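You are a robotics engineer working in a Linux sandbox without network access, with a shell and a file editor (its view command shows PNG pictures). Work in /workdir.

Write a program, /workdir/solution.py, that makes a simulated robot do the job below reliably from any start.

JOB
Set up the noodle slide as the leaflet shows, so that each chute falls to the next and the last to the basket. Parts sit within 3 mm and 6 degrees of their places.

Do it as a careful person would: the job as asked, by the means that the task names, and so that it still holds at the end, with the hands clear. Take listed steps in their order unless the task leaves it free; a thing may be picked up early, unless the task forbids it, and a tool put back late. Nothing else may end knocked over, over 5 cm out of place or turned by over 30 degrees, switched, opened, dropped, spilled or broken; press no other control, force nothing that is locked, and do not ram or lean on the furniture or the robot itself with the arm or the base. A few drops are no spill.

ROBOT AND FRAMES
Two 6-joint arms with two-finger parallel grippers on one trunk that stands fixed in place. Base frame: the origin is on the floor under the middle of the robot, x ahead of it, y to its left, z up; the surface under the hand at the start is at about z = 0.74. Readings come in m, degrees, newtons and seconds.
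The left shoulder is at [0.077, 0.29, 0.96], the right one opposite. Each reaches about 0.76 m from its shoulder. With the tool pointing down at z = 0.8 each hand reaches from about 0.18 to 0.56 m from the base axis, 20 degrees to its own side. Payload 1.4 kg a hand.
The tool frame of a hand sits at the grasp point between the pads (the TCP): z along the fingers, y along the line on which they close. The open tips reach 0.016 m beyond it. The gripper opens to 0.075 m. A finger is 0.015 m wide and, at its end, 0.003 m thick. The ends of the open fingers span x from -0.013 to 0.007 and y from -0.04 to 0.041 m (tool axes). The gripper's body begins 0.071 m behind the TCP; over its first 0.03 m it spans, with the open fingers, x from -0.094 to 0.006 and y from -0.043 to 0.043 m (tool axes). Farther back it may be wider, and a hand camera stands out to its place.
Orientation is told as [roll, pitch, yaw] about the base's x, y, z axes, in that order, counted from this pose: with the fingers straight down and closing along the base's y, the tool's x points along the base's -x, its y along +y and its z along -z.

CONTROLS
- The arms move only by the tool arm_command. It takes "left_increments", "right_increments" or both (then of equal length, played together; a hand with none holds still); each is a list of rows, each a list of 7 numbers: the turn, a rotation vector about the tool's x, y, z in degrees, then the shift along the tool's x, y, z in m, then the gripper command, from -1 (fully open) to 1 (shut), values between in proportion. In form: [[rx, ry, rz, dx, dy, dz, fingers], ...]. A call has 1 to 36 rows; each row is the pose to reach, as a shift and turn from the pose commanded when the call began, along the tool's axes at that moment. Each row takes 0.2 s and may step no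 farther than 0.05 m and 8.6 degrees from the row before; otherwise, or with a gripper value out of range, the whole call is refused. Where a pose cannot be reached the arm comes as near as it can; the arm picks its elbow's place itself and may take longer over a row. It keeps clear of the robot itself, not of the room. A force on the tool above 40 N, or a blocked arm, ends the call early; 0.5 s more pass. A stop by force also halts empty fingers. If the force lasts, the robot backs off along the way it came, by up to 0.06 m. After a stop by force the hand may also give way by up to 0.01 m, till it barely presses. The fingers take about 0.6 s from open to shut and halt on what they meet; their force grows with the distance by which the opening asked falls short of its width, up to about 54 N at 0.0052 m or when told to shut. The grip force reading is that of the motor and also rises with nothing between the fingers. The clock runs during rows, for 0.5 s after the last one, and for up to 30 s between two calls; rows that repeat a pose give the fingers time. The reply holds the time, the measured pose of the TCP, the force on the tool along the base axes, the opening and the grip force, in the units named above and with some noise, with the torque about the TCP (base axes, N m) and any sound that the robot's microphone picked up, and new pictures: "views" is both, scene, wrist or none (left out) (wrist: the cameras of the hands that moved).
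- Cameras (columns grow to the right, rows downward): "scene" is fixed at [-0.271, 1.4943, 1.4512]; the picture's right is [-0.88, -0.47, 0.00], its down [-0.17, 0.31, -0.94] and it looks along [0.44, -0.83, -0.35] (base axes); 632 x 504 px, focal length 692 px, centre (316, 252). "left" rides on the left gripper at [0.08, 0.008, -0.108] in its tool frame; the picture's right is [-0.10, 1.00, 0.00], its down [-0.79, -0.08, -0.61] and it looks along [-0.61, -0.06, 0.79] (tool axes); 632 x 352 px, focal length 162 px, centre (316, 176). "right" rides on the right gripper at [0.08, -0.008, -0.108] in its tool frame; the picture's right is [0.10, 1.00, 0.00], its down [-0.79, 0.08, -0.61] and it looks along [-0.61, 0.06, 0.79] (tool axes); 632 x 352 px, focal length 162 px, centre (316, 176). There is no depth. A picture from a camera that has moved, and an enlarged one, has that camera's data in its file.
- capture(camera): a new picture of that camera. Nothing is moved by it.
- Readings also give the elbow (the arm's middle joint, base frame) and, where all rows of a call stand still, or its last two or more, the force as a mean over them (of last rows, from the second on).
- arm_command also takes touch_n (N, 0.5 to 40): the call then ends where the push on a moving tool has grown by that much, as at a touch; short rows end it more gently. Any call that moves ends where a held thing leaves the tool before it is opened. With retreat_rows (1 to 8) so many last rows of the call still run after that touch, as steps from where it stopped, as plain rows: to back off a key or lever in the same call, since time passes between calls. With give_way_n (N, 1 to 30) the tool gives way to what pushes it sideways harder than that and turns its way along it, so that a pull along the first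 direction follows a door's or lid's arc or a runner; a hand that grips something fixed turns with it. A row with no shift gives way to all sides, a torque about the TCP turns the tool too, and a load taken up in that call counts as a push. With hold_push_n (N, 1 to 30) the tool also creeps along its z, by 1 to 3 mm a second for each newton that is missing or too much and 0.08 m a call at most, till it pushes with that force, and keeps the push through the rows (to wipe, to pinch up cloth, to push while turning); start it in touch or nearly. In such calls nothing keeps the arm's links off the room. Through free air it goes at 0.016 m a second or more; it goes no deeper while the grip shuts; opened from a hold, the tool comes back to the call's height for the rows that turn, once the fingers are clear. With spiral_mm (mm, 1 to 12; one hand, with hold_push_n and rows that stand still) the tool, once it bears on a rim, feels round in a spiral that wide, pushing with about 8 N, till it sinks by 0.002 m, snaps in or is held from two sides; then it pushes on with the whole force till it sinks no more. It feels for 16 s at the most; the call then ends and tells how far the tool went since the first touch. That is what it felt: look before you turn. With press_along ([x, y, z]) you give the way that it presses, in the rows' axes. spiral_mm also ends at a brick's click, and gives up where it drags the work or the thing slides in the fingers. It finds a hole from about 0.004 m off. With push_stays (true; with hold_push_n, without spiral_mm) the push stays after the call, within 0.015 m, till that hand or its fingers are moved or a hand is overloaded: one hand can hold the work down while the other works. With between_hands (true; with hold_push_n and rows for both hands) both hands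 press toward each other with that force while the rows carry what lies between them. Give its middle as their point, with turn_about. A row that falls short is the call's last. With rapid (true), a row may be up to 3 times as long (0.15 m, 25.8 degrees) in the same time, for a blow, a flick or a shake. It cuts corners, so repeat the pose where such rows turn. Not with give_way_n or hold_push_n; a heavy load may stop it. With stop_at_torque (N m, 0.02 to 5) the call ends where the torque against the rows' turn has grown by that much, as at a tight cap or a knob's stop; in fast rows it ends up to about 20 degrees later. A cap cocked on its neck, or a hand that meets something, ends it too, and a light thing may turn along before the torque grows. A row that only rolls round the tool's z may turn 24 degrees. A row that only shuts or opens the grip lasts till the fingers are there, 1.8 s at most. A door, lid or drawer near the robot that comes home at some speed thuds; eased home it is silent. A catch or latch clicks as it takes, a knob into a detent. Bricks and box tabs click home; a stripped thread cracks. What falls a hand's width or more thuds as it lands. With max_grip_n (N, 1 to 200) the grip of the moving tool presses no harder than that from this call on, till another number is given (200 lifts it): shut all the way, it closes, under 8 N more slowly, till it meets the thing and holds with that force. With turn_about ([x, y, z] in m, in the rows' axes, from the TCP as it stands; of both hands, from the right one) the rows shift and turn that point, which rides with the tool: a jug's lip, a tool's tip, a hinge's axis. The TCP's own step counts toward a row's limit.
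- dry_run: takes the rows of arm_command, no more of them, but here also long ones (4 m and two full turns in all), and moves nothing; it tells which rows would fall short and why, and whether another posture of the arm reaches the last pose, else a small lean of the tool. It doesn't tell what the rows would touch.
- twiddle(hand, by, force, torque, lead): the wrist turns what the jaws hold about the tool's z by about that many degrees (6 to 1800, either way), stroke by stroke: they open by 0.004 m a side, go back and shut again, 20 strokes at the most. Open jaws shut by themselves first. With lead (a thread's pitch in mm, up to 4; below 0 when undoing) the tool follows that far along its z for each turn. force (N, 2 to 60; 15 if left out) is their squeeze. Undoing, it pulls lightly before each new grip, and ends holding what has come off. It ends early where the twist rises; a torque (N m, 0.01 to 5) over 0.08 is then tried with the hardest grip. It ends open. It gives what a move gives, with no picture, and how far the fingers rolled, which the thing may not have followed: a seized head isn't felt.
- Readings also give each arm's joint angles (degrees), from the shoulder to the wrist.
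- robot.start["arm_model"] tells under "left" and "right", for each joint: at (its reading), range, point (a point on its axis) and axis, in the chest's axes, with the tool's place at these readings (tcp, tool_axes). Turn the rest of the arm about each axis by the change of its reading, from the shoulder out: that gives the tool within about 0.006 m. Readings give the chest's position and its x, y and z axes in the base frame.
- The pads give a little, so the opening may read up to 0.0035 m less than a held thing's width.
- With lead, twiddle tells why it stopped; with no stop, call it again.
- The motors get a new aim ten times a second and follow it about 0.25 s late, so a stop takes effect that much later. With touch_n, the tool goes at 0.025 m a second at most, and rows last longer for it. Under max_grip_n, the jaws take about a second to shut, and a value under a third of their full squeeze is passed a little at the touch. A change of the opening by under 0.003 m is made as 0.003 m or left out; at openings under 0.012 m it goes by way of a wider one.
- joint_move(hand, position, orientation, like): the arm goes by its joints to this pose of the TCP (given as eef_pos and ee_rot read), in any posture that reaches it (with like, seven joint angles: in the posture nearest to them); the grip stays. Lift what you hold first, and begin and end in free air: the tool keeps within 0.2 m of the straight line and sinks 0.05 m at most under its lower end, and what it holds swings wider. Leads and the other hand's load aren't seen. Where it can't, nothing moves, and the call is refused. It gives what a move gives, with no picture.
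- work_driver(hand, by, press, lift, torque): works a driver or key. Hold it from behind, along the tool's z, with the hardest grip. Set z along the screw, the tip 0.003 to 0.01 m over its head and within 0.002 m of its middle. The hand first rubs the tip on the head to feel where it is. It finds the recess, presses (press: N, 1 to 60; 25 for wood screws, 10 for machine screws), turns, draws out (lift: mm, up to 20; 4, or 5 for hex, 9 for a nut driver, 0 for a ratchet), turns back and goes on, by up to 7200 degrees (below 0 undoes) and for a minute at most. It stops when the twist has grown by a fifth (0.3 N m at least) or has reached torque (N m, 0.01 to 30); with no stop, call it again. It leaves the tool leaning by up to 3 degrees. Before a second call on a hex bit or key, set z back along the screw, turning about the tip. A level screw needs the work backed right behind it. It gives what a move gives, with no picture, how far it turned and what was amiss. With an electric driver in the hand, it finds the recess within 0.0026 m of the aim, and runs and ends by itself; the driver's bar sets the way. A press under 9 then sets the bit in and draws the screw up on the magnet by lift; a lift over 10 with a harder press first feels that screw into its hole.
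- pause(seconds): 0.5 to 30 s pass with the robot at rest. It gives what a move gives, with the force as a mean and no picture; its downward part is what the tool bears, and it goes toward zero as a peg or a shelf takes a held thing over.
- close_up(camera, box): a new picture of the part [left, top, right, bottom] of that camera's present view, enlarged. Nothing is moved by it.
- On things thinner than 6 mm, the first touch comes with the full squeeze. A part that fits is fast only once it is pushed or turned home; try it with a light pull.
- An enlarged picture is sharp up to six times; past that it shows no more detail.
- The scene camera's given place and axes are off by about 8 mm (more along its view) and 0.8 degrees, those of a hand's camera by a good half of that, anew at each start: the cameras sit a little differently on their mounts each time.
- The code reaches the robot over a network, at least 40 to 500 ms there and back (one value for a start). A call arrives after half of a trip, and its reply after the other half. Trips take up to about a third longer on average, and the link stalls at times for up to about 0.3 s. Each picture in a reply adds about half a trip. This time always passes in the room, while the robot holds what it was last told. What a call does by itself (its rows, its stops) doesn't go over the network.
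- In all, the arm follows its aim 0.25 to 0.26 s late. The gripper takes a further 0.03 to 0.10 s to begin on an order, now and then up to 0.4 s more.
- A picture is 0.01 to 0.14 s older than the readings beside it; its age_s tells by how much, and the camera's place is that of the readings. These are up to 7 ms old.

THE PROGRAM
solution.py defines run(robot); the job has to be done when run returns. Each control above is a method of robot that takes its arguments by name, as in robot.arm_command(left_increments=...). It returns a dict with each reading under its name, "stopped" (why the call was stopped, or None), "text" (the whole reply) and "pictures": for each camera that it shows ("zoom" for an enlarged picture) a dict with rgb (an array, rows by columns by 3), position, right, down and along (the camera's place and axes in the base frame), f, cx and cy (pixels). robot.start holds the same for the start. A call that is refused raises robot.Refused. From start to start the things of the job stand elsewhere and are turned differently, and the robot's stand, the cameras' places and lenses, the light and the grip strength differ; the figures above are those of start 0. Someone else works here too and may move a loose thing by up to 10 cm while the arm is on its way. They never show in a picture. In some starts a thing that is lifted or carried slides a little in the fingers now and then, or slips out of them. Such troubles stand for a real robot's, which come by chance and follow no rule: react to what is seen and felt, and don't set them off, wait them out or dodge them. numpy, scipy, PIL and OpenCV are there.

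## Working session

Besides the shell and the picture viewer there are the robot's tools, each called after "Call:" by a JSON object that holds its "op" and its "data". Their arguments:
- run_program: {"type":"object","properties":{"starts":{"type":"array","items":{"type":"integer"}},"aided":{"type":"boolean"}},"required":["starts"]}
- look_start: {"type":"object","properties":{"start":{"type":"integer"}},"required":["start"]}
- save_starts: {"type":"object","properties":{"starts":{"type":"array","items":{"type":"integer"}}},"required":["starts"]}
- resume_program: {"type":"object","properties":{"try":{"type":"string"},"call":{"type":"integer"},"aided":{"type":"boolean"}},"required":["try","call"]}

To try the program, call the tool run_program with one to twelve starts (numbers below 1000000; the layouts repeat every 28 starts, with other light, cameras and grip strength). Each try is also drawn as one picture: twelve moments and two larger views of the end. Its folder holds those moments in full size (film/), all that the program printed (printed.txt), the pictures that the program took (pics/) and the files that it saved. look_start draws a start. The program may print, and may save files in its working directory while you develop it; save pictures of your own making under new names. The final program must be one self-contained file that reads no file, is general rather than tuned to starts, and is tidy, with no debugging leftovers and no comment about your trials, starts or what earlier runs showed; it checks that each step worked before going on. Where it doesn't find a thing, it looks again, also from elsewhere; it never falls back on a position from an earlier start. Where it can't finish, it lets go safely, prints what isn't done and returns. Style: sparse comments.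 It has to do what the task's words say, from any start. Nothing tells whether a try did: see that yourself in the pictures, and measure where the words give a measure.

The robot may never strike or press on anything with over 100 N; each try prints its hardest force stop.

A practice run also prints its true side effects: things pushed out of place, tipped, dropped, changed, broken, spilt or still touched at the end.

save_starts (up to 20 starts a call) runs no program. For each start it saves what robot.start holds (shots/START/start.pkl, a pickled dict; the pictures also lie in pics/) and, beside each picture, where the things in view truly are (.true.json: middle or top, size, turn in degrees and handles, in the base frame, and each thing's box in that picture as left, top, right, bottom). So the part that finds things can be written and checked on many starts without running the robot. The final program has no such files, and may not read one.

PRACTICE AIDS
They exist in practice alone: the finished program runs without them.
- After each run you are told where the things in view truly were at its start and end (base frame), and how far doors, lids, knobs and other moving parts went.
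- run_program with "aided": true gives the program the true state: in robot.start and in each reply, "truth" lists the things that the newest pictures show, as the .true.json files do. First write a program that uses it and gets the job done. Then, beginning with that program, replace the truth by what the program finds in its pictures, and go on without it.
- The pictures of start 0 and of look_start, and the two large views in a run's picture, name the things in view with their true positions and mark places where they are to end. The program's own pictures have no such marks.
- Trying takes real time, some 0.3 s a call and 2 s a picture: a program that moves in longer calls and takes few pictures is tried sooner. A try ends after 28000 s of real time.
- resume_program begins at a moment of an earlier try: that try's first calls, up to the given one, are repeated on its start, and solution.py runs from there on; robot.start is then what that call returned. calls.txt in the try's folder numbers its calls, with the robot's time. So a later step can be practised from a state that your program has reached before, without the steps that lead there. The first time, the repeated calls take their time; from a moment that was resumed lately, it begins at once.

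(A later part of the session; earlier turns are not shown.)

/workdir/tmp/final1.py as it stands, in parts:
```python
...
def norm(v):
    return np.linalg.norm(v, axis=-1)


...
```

View /workdir/tmp/a.png

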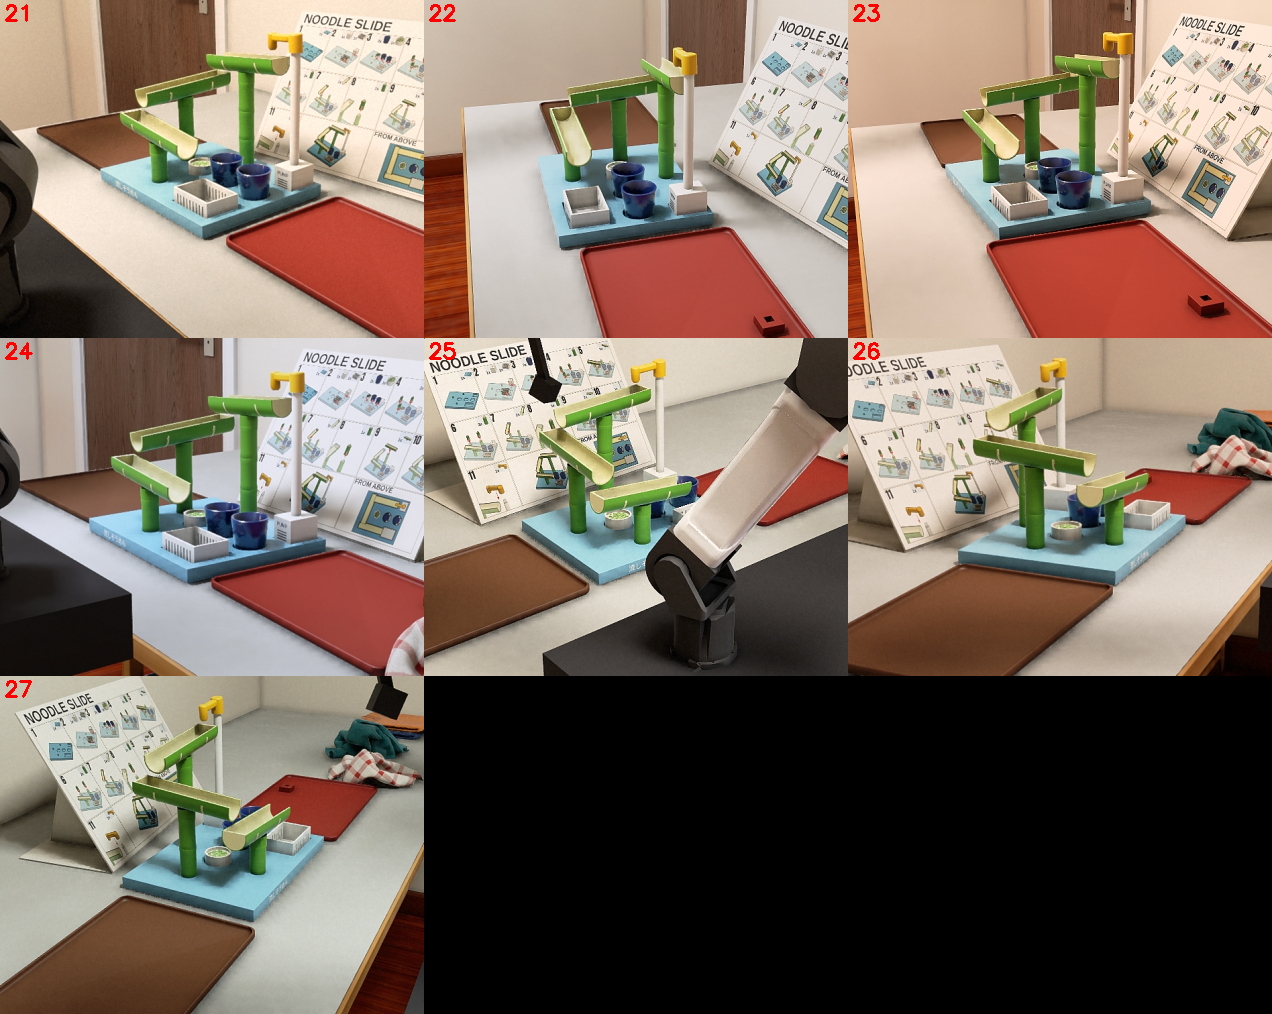

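View /workdir/runs/038_start27/film.png

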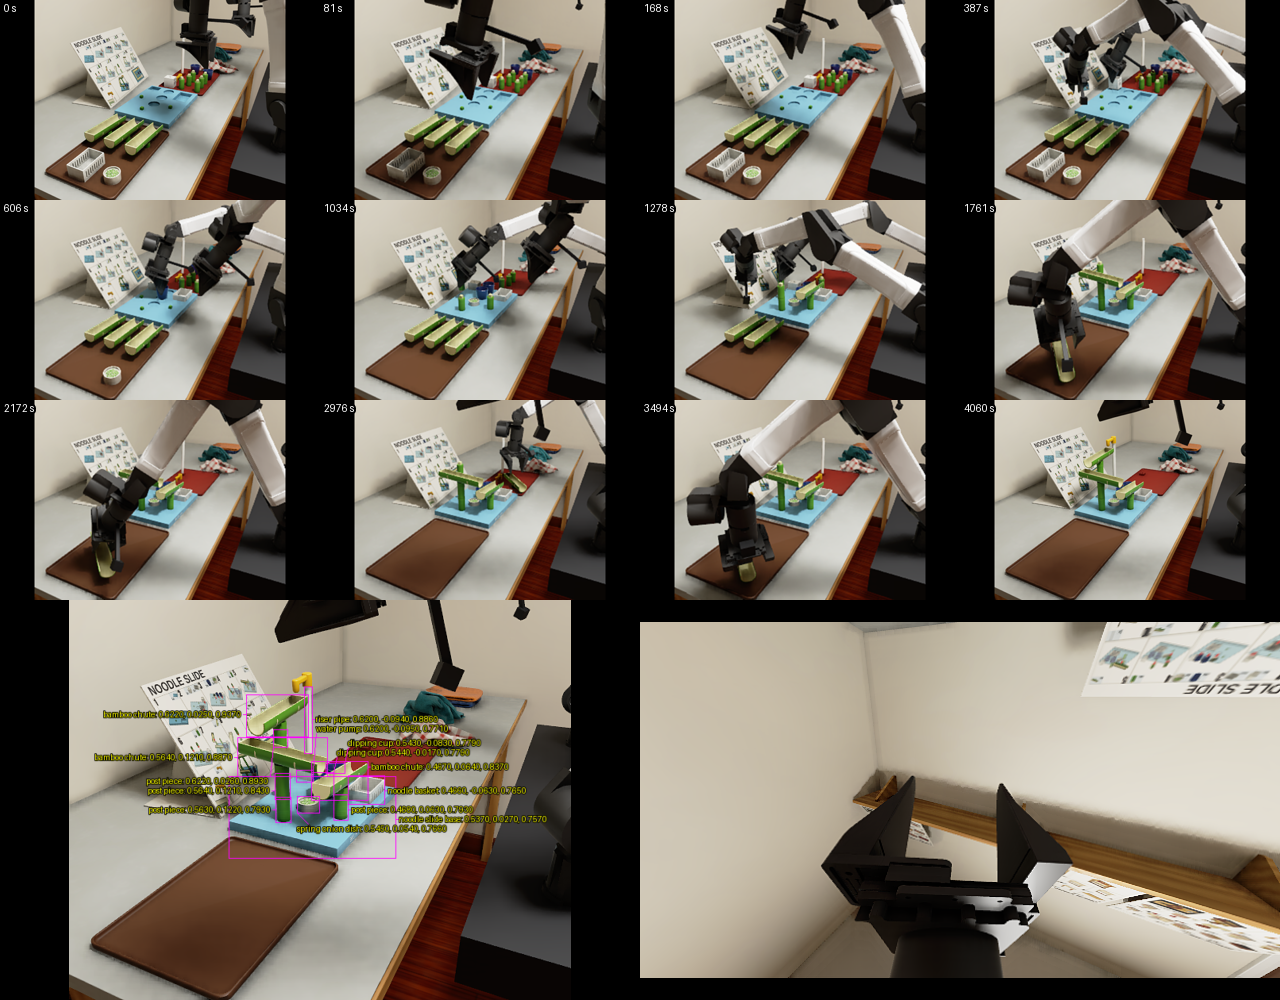

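```bash
cd /workdir && cat > tmp/meas.py <<'EOF'
import numpy as np,sys
# rows: start | base x y yaw | kind x y z yaw ...
def check(name,base,items):
    b=np.array(base[:2]); c,s=np.cos(np.radians(base[2])),np.sin(np.radians(base[2])); R=np.array([[c,-s],[s,c]])
    pegs=[(-35,-70),(-95,25),(0,85)]
    slots={'P':[(120,85,771,0,180)],'B':[(90,-70,765,0,180)],'C':[(42,7.5,779,0,0),(112,7.5,779,0,0)],'D':[(-28,7.5,766,0,0)],'R':[(120,85,886,0,90)],
      'p':[(*pegs[i],793+50*k,0,90) for i in range(3) for k in range(i+1)],'c':[(*pegs[i],837+50*i,y,360) for i,y in enumerate((0,-90,180))]}
    worst={}
    for k,x,y,z,yaw in items:
        l=R.T@(np.array([x,y])-b); d=[np.linalg.norm([l[0]-s[0],l[1]-s[1],z-s[2]]) for s in slots[k]]; i=int(np.argmin(d)); s=slots[k].pop(i)
        a=0 if not s[4] else abs((yaw-base[2]-s[3]+s[4]/2)%s[4]-s[4]/2)
        w=worst.get(k,(0,0)); worst[k]=(max(w[0],d[i]),max(w[1],a))
    print(name,' '.join('%s %.1f/%d'%(k,*worst[k]) for k in 'PBCDpcR'),'missing' if any(slots.values()) else '')
for line in open(sys.argv[1]):
    t=line.strip().split('|')
    if len(t)<3: continue
    check(t[0],[float(v) for v in t[1].split()],[(u.split()[0],*map(float,u.split()[1:])) for u in t[2].split(';')])
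EOF
cat > tmp/m1.txt <<'EOF'
14|518 30 -90|p 448 66 793 -90;c 448 66 837 -90;p 603 30 843 -89;p 543 125 843 -90;c 544 125 887 180;p 603 30 893 1;p 603 30 793 -90;p 543 125 793 -180;c 603 30 937 91;C 527 -12 779 0;C 525 -82 779 0;B 447 -61 765 90;D 525 58 766 0;P 603 -89 771 90;R 604 -89 886 0
15|518 30 -90|p 543 125 793 -90;c 543 125 887 180;p 543 125 843 90;p 603 30 793 -90;c 448 65 837 -90;p 603 31 843 -180;p 448 65 793 -90;p 603 31 893 90;c 603 30 937 90;C 526 -12 779 0;C 526 -82 779 0;B 448 -61 765 90;D 526 57 766 0;P 603 -89 771 -90;R 604 -88 886 0
16|518 78 -89|p 542 174 793 0;c 448 114 837 -88;p 543 174 843 91;p 603 79 793 -89;c 543 173 887 -179;p 448 113 793 -179;p 603 79 843 -90;p 604 79 893 0;c 604 79 937 90;C 526 38 779 0;C 526 -33 779 0;B 448 -12 765 91;D 526 106 766 0;P 605 -41 771 -90;R 604 -41 886 0
17|507 34 -88|p 436 67 793 -89;c 530 131 887 -177;p 592 38 893 -87;p 592 37 793 -88;c 436 67 837 -89;p 529 131 843 2;p 529 130 793 -88;p 592 38 843 2;c 593 37 937 93;C 516 -7 779 0;C 518 -78 779 0;B 441 -60 765 92;D 514 63 766 0;P 597 -82 771 91;R 597 -82 886 1
18|448 -92 -178|p 544 -114 793 -88;c 481 -21 837 -174;p 451 -177 793 -88;p 544 -114 843 -88;c 544 -114 887 92;p 452 -177 893 2;p 481 -21 793 -87;p 452 -177 843 -178;c 451 -177 937 3;C 406 -101 779 0;C 337 -104 779 0;B 356 -27 765 -178;D 477 -100 766 0;P 331 -181 771 2;R 332 -181 886 2
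19|484 -64 -90|p 569 -63 793 0;c 414 -28 837 -90;p 569 -63 893 0;p 508 32 843 -91;c 569 -63 937 91;p 508 32 793 0;p 414 -29 793 -90;p 569 -63 843 90;c 509 32 887 179;C 491 -105 779 0;C 491 -175 779 0;B 414 -155 765 90;D 492 -36 766 0;P 570 -184 771 -90;R 570 -182 886 1
20|526 32 -87|p 546 128 793 2;c 455 65 837 -87;p 611 36 843 -87;p 455 64 793 -87;c 547 128 887 -179;p 547 128 843 91;p 611 36 793 -87;p 611 37 893 3;c 611 36 937 93;C 537 -10 779 0;C 540 -78 779 0;B 461 -63 765 93;D 533 60 766 0;P 617 -84 771 -88;R 617 -84 886 1
21|505 35 -89|p 529 130 793 -90;c 435 70 837 -90;p 528 130 843 -180;p 590 36 793 -89;c 529 130 887 179;p 590 36 843 -89;p 435 69 793 -89;p 590 36 893 -179;c 591 36 937 91;C 514 -7 779 0;C 514 -78 779 0;B 437 -57 765 91;D 513 62 766 0;P 592 -84 771 -88;R 592 -84 886 2
22|494 33 -91|p 424 70 793 -91;c 521 128 887 179;p 579 32 843 89;p 520 128 793 -91;c 425 70 837 -90;p 579 32 793 179;p 521 128 843 -1;p 579 32 893 179;c 579 31 937 89;C 502 -10 779 0;C 502 -79 779 0;B 424 -56 765 89;D 503 60 766 0;P 577 -88 771 -90;R 577 -87 886 0
23|532 -19 -85|p 459 10 793 -85;c 460 10 837 -85;p 617 -13 843 -85;p 616 -13 793 -85;c 550 77 887 -175;p 549 77 843 -85;p 549 77 793 -85;p 617 -13 893 95;c 617 -14 937 95;C 544 -59 779 0;C 550 -131 779 0;B 471 -116 765 95;D 539 9 766 0;P 627 -131 771 95;R 627 -131 886 4
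24|510 -19 -91|p 440 17 793 -91;c 440 18 837 -91;p 595 -21 843 -1;p 537 75 793 -91;c 538 76 887 179;p 595 -21 893 179;p 537 76 843 -1;p 595 -21 793 179;c 595 -21 937 89;C 517 -131 779 0;C 517 -62 779 0;B 439 -108 765 89;D 520 8 766 0;P 593 -140 771 89;R 593 -140 886 -1
25|524 35 -92|p 456 72 793 -92;c 455 73 837 -91;p 553 128 843 -5;p 553 129 793 -94;c 610 31 937 88;p 610 32 843 -92;p 609 32 793 -92;p 610 31 893 -2;c 553 128 887 175;C 532 -7 779 0;C 527 -77 779 0;B 452 -55 765 88;D 534 61 766 0;P 606 -88 771 -91;R 606 -87 886 -1
26|533 34 -89|p 557 129 793 1;c 463 69 837 -89;p 619 35 793 1;p 557 129 843 -90;c 558 129 887 180;p 619 35 843 -90;p 463 68 793 -89;p 619 35 893 1;c 619 35 937 91;C 544 -7 779 0;C 543 -79 779 0;B 466 -59 765 91;D 542 61 766 0;P 621 -85 771 -89;R 621 -84 886 1
27|537 27 -91|p 563 122 793 -91;c 467 64 837 -91;p 622 26 893 89;p 468 63 793 -91;c 622 25 937 89;p 564 121 843 -91;p 622 26 793 -91;p 622 26 843 -91;c 564 121 887 179;C 544 -17 779 0;C 543 -83 779 0;B 466 -63 765 89;D 545 54 766 0;P 620 -95 771 -90;R 620 -94 886 1
EOF
python3 tmp/meas.py tmp/m1.txt; sed -n 36,60p src/parts.py
```

```text
14 P 1.0/0 B 1.4/0 C 1.5/0 D 0.5/0 p 1.0/1 c 1.0/1 R 1.4/0 
15 P 1.0/0 B 1.0/0 C 0.5/0 D 1.1/0 p 1.0/0 c 0.0/0 R 2.2/0 
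16 P 0.5/1 B 2.0/0 C 1.9/0 D 1.0/0 p 1.8/1 c 2.3/1 R 1.2/1 
17 P 1.3/1 B 1.8/0 C 0.7/0 D 0.9/0 p 1.2/1 c 1.8/1 R 1.3/1 
18 P 0.1/0 B 1.9/0 C 0.9/0 D 1.7/0 p 1.0/1 c 0.5/4 R 1.0/0 
19 P 1.0/0 B 1.0/0 C 1.1/0 D 0.5/0 p 1.4/1 c 1.0/1 R 2.2/1 
20 P 0.6/1 B 1.5/0 C 1.6/0 D 1.0/0 p 1.0/2 c 1.9/2 R 0.6/2 
21 P 0.5/1 B 0.9/0 C 1.2/0 D 1.5/0 p 0.8/1 c 1.4/2 R 0.5/1 
22 P 0.5/1 B 1.6/0 C 2.5/0 D 1.3/0 p 1.0/0 c 0.9/1 R 1.5/1 
23 P 0.2/0 B 1.5/0 C 1.5/0 D 2.0/0 p 1.6/0 c 2.4/0 R 0.2/1 
24 P 0.5/0 B 0.6/0 C 1.5/0 D 2.2/0 p 0.7/0 c 1.4/0 R 0.5/0 
25 P 1.2/1 B 2.7/0 C 2.0/0 D 2.3/0 p 1.5/3 c 1.5/3 R 1.5/1 
26 P 1.0/0 B 2.3/0 C 2.9/0 D 2.3/0 p 1.1/1 c 1.7/1 R 1.0/0 
27 P 0.5/1 B 1.4/0 C 2.2/0 D 0.9/0 p 0.8/0 c 1.0/0 R 0.5/2 


# ----------------------------------------------------------------- the toy (mm)

TABLE, DECK = 0.74, 22
PEGS = (-35, -70), (-95, 25), (0, 85)
RECESSES = (-28, 7.5), (42, 7.5), (112, 7.5)
PUMP_POCKET, BASKET_POCKET = (120, 85, 21, 26), (90, -70, 44.25, 29.7)
RECESS_DEPTH, POCKET_DEPTH, PEG_HEIGHT = 8, 16, 12
POST_HEIGHT, PUMP_HEIGHT, RISER_HEIGHT = 50, 50, 205
TROUGH = pose(about(EY, rad(5)), (0, 0, 0.03565))
END_FOR_END = TROUGH @ upright((0, 0, 0), math.pi) @ inv(TROUGH)


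def base_shape():
    a = np.arange(24) * math.pi / 12
    circle = np.c_[np.cos(a), np.sin(a)]
    square = np.array([(1, -1), (1, 0), (1, 1), (0, 1), (-1, 1), (-1, 0), (-1, -1), (0, -1)])
    lofts, holes = [squared([(0, 0, 3), (150, 118, 3), (150, 118, DECK), (0, 0, DECK)], BLUE, ghost=[2])], []
    lofts += [peg(6, DECK, DECK + PEG_HEIGHT, GREEN, BLUE, at) for at in PEGS]
    for at in RECESSES:
        floor = DECK - RECESS_DEPTH
        lofts.append(turned([(25, DECK), (24, DECK), (24, floor), (0, floor)], BLUE, at, ghost=[0]))
        holes.append(circle * 24.3 + at)
    for x, y, a, b in PUMP_POCKET, BASKET_POCKET:
```

```bash
cd /workdir && ls runs/038_start27/pics | wc -l; ls runs/038_start27/pics | sed -n '600,612p'; awk '$2>1500' runs/038_start27/calls.txt | awk 'NR%60==1' | head -30; cat runs/038_start27/pics/$(ls runs/038_start27/pics | grep json | sed -n 400p)
```

```text
1068
335_zoom.png
339_zoom.json
339_zoom.png
340_zoom.json
340_zoom.png
341_zoom.json
341_zoom.png
342_zoom.json
342_zoom.png
343_zoom.json
343_zoom.png
346_zoom.json
346_zoom.png
724 1513.7 s arm_command
784 1710.6 s arm_command
844 1887.0 s arm_command
904 2064.2 s arm_command
964 2270.0 s arm_command
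1024 2454.4 s arm_command
1084 2644.2 s arm_command
1144 2848.2 s arm_command
1204 3017.6 s close_up
1264 3215.7 s arm_command
1324 3457.9 s arm_command
1384 3629.7 s arm_command
1444 3810.8 s arm_command
1504 3911.2 s close_up
1564 4012.8 s arm_command
{"position": [0.1965, -0.0848, 0.9202], "right": [-0.0205, 0.9998, -0.0008], "down": [0.0421, 0.0016, 0.9992], "along": [0.9989, 0.0205, -0.0421], "f": 455.2, "cx": 61.8, "cy": 365.6, "age_s": 0.026}
```

```bash
cd /workdir && sed -n 1,330p src/job.py | grep -v '#DBG'
```

```text
# ----------------------------------------------------------------------- the job

PATIENCE, MOST_SURVEYS = 40, 16
OVERVIEW = [140, 0, 492, 196]
VANTAGES = (0.34, 0.06), (0.47, 0.15), (0.34, 0.26), (0.5, 0.33), (0.34, 0.42), (0.47, 0.51)
GLANCES = (-0.08, 0.08, 0.92, -70, 5), (-0.12, 0, 0.92, 20, 10), (-0.14, 0.03, 0.89, -20, 45), (-0.03, 0.03, 0.9, -10, 30)


class Descent:
    """Takes the load straight down to its seat, a function that tells where that is by what is known now."""
    ERRORS = grid(*[np.linspace(-0.003, 0.003, 13)] * 2, [0])

    def __init__(self, arm, seat, entry, slack):
        self.arm, self.seat, self.entry, self.slack = arm, seat, entry, slack
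        self.bias, self.aim, self.entered, self.height, self.runs = np.zeros(6), np.zeros(3), np.zeros(3), 0.0, 0
        self.odds, self.grip = np.exp(-0.5 * (norm(self.ERRORS) / 0.0012) ** 2), arm.held.T

    def miss(self):
        return misfit(self.arm.held.place(), moved(self.seat(), self.aim))

    def aligned(self, leave):
        return norm(self.miss()[:2]) < leave * self.slack and norm(self.miss()[3:]) < leave * rad(3)

    def move(self, *heights, rest=4):
        tools = [displaced(moved(self.seat(), self.aim + h * EZ), self.bias) @ inv(self.arm.held.T) for h in heights]
        if norm(offset(self.arm.fk(self.arm.solve(tools[-1])) @ self.arm.hand.T @ self.arm.fingers.T, tools[-1])[:3]) > 0.003:
            raise Setback('the place is out of reach')
        self.height = heights[-1]
        self.arm.straight(*tools, pace=0.006, rest=rest)

    def line_up(self, look):
        """Ends just above the rim. The joints stick, so each correction takes a fresh run-up."""
        for n in range(24):
            height, leave = self.entry + (0.0045 if self.runs else 0.01), 0.35 + 0.02 * n
            self.move(height + 0.014, height)
            self.runs += 1
            if look and self.runs > 1 and self.aligned(leave + 0.3):
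                look()
                look = None
            error = self.miss() - np.r_[height * EZ, 0, 0, 0]
            if norm(error[:3]) > (0.012 if self.runs > 1 else 0.018):
                raise Setback('the hand does not come to the place')
            if self.runs > 1 and self.aligned(leave) and self.miss()[2] > self.entry + 0.0005:
                while self.aligned(leave + 0.15) and self.miss()[2] > self.entry + 0.002 + 0.0002 * n and self.height > self.entry - 0.004:
                    self.move(self.height - 0.003, rest=3)
                if self.aligned(leave + 0.15):
                    return
            self.bias -= error * max(1 / self.runs, 0.35, min(norm(error[:2]) / 0.004, 0.8))

    def press(self, push):
        """Goes down till home or held up."""
        lag, self.entered = self.miss()[2] - self.height, self.miss()[:3] * (EX + EY) + self.aim
        self.grip = self.arm.held.T
        while self.miss()[2] > 0.0005 and self.miss()[2] - self.height < lag + push:
            lag = min(lag, self.miss()[2] - self.height)
            self.move(self.height - 0.003, rest=2)
            if norm(self.miss()[:2]) > self.slack + (0.001 if self.miss()[2] > self.entry - 0.003 else 0.0025):
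                break

    def left(self):
        """How far the highest point of the load's foot is from home."""
        kind = self.arm.held.kind
        return self.miss()[2] + norm(self.miss()[3:5]) * (0.005 if kind.pegged else kind.shape.high[1])

    def back_off(self):
        """After coming down on the rim: aims at where the opening is now likeliest to be."""
        part = self.arm.held
        raised = np.cross(EZ, misfit(part.place(), part.parent.place() @ self.grip)[3:]) * (not part.kind.pegged)
        self.move(self.entry + 0.015)
        self.odds *= 1 - 0.95 * self.chance(self.entered)
        if norm(raised) > rad(2):
            self.odds *= 0.05 + ramp((self.entered + self.ERRORS) @ unit(raised), 0, self.slack)
        self.aim = self.ERRORS[(self.chance(self.ERRORS[:, None]) @ self.odds).argmax()]

    def chance(self, d):
        """Of going in when this far off, for each error that the measurement may have."""
        return ramp(norm(d + self.ERRORS), 1.4 * self.slack, 0.3 * self.slack)


class Job:
    def __init__(self, robot):
        self.belief, self.rng = Belief(), np.random.default_rng(0)
        self.mishaps = Setback, robot.Refused, ValueError, IndexError
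        self.arms = [Arm(robot, side, self.belief) for side in ('left', 'right')]
        self.arms[0].other, self.arms[1].other = self.arms[::-1]
        camera = Body(camera_of(robot.start['pictures']['scene']))
        self.scene = Eye(robot, 'scene', self.belief.add(camera, spread([0.008, 0.008, 0.015], 0.8)))
        self.base, self.slots = Part(BASE, np.eye(4)), leaflet_steps()
        self.things, self.shunned, self.surveys, self.stop, self.origin = [], [], 0, None, None
        self.stale, self.fresh, self.lost, self.checked, self.tries, self.watcher = True, False, False, False, 0, None

    def solids(self, without=None):
        return FURNITURE + [block for thing in self.things if thing is not without for block in thing.solids()]

    def fitted(self):
        return [slot.part for slot in self.slots if slot.part]

    def loose(self):
        return [thing for thing in self.things if thing.kind in STOCK and thing.parent is None]

    def support(self, slot):
        return slot.on.part if slot.on else self.base

    def seat(self, slot):
        """Where the slot is now; the way round is taken from the base, for its support may have gone in turned."""
        T, home = self.support(slot).place(), self.base.place() @ (slot.on.home if slot.on else np.eye(4))
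        turned_back = T @ self.support(slot).kind.turns
        return turned_back[norm(offset(home, turned_back)[:, 3:]).argmin()] @ slot.T

    def go(self, arm, goal):
        self.dismiss()
        if np.abs(arm.other.q - arm.other.parking).max() > rad(8):
            self.travel(arm.other, arm.other.parking)
        self.travel(arm, goal)

    def travel(self, arm, goal):
        solids = self.solids(arm.held) + arm.other.bulk(arm.other.q, 0.04)
        for margin in 0.022, 0.014, 0.007:
            path = route(arm, goal, max(arm.width, arm.opening), solids, margin, self.rng)
            if path is not None:
                return arm.follow(*path[:, None])
        raise Setback('no clear way')

    def watch(self, arm, seat):
        """Lets the idle hand look on while this one fits its load."""
        for q in lookouts(arm, seat, self.scene.camera.T[:3, 3], self.solids(arm.held))[:9:4]:
            with contextlib.suppress(Setback):
                arm.other.opening = NARROW
                self.travel(arm.other, q)
                self.watcher = arm.other
                return

    def dismiss(self):
        watcher, self.watcher = self.watcher, None
        if watcher:
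            self.travel(watcher, watcher.parking)

    def park(self):
        self.dismiss()
        for arm in self.arms:
            self.travel(arm, arm.parking)

    def vantage(self, arm, p, heading, lean):
        """Takes the camera to look from about there; False if that cannot be done."""
        q = arm.ik(pose(hand_axes(rad(heading), rad(lean + np.arange(0, 45, 3))), np.add(p, np.outer([0, 0.04, 0.08], EZ))[:, None]))
        q = q[arm.margin(q) > rad(6)]
        q = q[gaps(arm, q, OPEN, self.solids()) > 0.025] if len(q) else q
        if len(q):
            arm.opening = OPEN
            self.go(arm, q[0])
        return len(q) > 0

    def scene_view(self, points):
        self.belief.loosen(self.scene.camera, spread(0.0003, 0.02))
        picture = self.scene.picture(self.scene.whole.box_round(points))
        return View(picture, self.scene.camera, self.scene.whole.grey, self.arms[0].outside + self.arms[1].outside)

    def hand_views(self, arm, points):
        return [a.view(points) for a in (arm, self.watcher) if a]

    def all_views(self, arm, points):
        return self.hand_views(arm, points) + [self.scene_view(points)]

    def look(self, views, sought, reaches):
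        self.belief.fit(views, self.things, sought, reaches)

    # ---- getting the bearings

    def find_base(self, view):
        blue = likeness(view.smooth, view.grey)[..., BLUE] > 0.6
        labels = ndimage.label(ndimage.binary_opening(blue, np.ones((3, 3))))[0]
        before, tries = self.belief.save(), []
        for label in 1 + np.argsort(-np.bincount(labels.ravel())[1:])[:2]:
            points = view.on_level(np.argwhere(labels == label)[:, ::-1], TABLE + 0.015)
            middle, _, angle = cv2.minAreaRect(points[:, :2].astype(np.float32))
            for turn in range(4):
                self.base.T = upright((*middle, TABLE), rad(angle + 90 * turn))
                self.belief.add(self.base, spread([0.03, 0.03, 0.0002], [0.03, 0.03, 8]))
                self.belief.fit([view], [self.base] + self.fitted(), [self.base], (60, 30, 12, 4))
                tries.append((self.base.match * (self.base.seen > 150), self.belief.save()))
                self.belief.restore(before)
        match, best = max(tries + [(0, before)], key=lambda t: t[0])
        self.belief.restore(best if match > 0.7 else before)
        return match > 0.7

    def calibrate(self):
        """Learns the errors of joints and cameras by looking at the base from several sides."""
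        for arm in self.arms:
            for x, y in (0.33, 0.1), (0.3, 0), (0.38, 0.2):
                self.vantage(arm, (x, y * arm.sign, 1.01), -20 * arm.sign, 15)
                if self.things or self.find_base(arm.view(box=[105, 0, 527, 234])):
                    break
            else:
                raise Setback('the base is not to be seen')
            self.things = [self.base]
            self.look([arm.view(self.base.corners(0.03))], [self.base], (60, 30, 12, 4))
            x, y = self.base.T[:2, 3]
            for dx, dy, z, heading, lean in GLANCES:
                if self.vantage(arm, (x + dx, y + dy * arm.sign, z), heading * arm.sign, lean):
                    self.look([arm.view(self.base.corners(0.02))], [self.base], (40, 16, 6, 3))
            view = arm.view(apply(arm.tool, CORNERS * (0.01, 0.05, 0.02)))
            view.screen = []
            self.belief.fit([view], [arm.fingers], [arm.fingers], (24, 10, 4))
            self.vantage(arm, (0.34, 0.06 * arm.sign, 1.01), 0, 15)

    def check_base(self):
        self.park()
        before = self.belief.save()
        self.belief.loosen(self.base, spread([0.002, 0.002, 0], [0, 0, 0.5]))
        self.look([self.scene_view(self.base.corners(0.05))], [self.base], (60, 24, 10, 4))
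        if self.base.match < 0.6:
            self.belief.restore(before)
            self.find_base(self.scene_view(self.base.corners(0.12)))
        self.lost = False

    def look_round(self, vantages):
        """Views from above, each with a camera of its own that stays where it was."""
        self.check_base()
        views = []
        for arm in self.arms:
            for x, y in vantages + self.rng.uniform((-0.07, -0.03), 0.03, (len(vantages), 2)) * (self.surveys > 0):
                if self.vantage(arm, (x, y * arm.sign, 1.01), 0, 15):
                    views.append(arm.view(box=OVERVIEW))
                    self.look(views[-1:], [self.base], (16, 8, 3))
                    views[-1].camera = self.belief.freeze(arm.eye.camera)
                    views[-1].screen = [Body(inv(arm.eye.camera.T), b.shape, views[-1].camera) for b in (arm.hand, arm.fingers)]
            self.travel(arm, arm.parking)
        self.forget(*self.loose())
        self.review(views + [self.scene_view(np.r_[self.base.corners(0.08), self.base.corners() + 0.26 * EZ])])
        self.belief.drop(*[view.camera for view in views])
        return views

    def survey(self):
        """Finds the trays, the leaflet and all parts that are not in place."""
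        survey = Survey(self.look_round(VANTAGES), (0.2, -0.75), (0.85, 0.8))
        self.things = [thing for thing in self.things if thing.kind not in FIXTURES]
        for kind in FIXTURES + (CHUTE, POST, CUP, BASKET, PUMP, SPOUT, DISH, RISER):
            missing = STOCK.get(kind, 1) - sum(thing.kind is kind for thing in self.things)
            find(survey, self.things, kind, missing, 0.6 if self.surveys % 2 == 0 else 0.5)
        self.surveys, self.stale, self.fresh = self.surveys + 1, False, True

    def forget(self, *parts):
        self.belief.drop(*parts)
        self.things = [thing for thing in self.things if thing not in parts]

    def lose(self, arm):
        self.forget(arm.held)
        arm.held, self.stale = None, True

    def seated(self, slot, part):
        """Whether the part has gone home; if so, it is from now on taken to ride on its support."""
        homes = self.seat(slot) @ part.kind.turns
        home = homes[norm(offset(homes, part.place())[:, 3:]).argmin()]
        d = offset(home, part.place())
        if norm(d[:2]) > 0.005 or d[2] > 0.0028 or norm(d[3:5]) > part.kind.play[3] + rad(4) or abs(d[5]) > rad(8) and not part.kind.round:
            return False
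        self.belief.hang(part, self.support(slot))
        part.home = inv(part.parent.place()) @ home
        return True

    def rest(self, *parts, wobble=np.inf):
        """Parts that have gone home keep within the play of their places."""
        for part in parts:
            play = np.minimum(part.kind.play, [1, 1, 1, wobble, wobble, 1])
            part.T = nudge(part.home, np.clip(offset(part.home, part.T), -play, play))
            self.belief.add(part, np.diag(0.6 * play) ** 2)

    def take_stock(self, slot, views):
        """Looks for a part in or on a slot; False if there is none."""
        seat = self.seat(slot)
        doubt = level_doubt(seat, [0.001, 0.001, 0.002], [1.5, 1.5, 2]) + spread(0, np.r_[deg(slot.kind.play[3:5]) / 2, 0])
        snug = doubt * np.outer(*[[1, 1, 0.2, 1, 1, 1]] * 2)
        part = settle(views, self.things, Part(slot.kind, seat), [seat], snug, (16, 8, 4))
        proud = settle(views, self.things, Part(slot.kind, seat), moved(seat, np.outer([0.25, 0.6, 1], slot.kind.entry * EZ)), doubt, (16, 8, 4))
        part, doubt = (proud, doubt) if proud.detail > part.detail + 0.03 else (part, snug)
        if part.match < 0.5 or part.seen < 40:
            return False
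        self.things.append(self.belief.add(part, doubt))
        self.look(views, [part] + self.support(slot).chain(), (5, 3))
        signs = [socket_shows(view, self.things, part) for view in views] if slot.kind is PUMP else [0]
        if max(signs) <= 0 and min(signs) < 0:
            self.belief.drop(part)
        elif self.seated(slot, part):
            self.rest(part)
            slot.part = part
        return True

    def review(self, views):
        """Goes through the slots, from the bottom up, to see which are filled."""
        for part in self.fitted():
            self.belief.loosen(part, spread([0.0005, 0.0005, 0.001], 1))
        self.look(views, [self.base] + self.fitted(), (10, 6, 3))
        for slot in self.slots:
            if slot.part and (slot.on and not slot.on.part or slot.part.seen > 60 and slot.part.match < 0.35 or not self.seated(slot, slot.part)):
                self.forget(slot.part)
                slot.part, self.stale = None, True
        self.rest(*self.fitted())
        for slot in self.slots:
            if not slot.part and self.support(slot):
                self.take_stock(slot, views)

    # ---- handling

    def face(self, arm, part, way, backs):
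        """Takes the camera to look down at a part in that direction; False if that cannot be done."""
        above = np.r_[part.corners().mean(0)[:2], max(part.corners()[:, 2].max() + 0.07, TABLE + 0.14)]
        way = unit(way * (EX + EY))
        return any(self.vantage(arm, above - back * way + rise * EZ, deg(math.atan2(way[1], way[0])), 0) for back, rise in backs)

    def find_socket(self, arm, pump, view):
        """The pump is as high as it is wide, so only its socket tells which face is the top. Gives the last view taken."""
```

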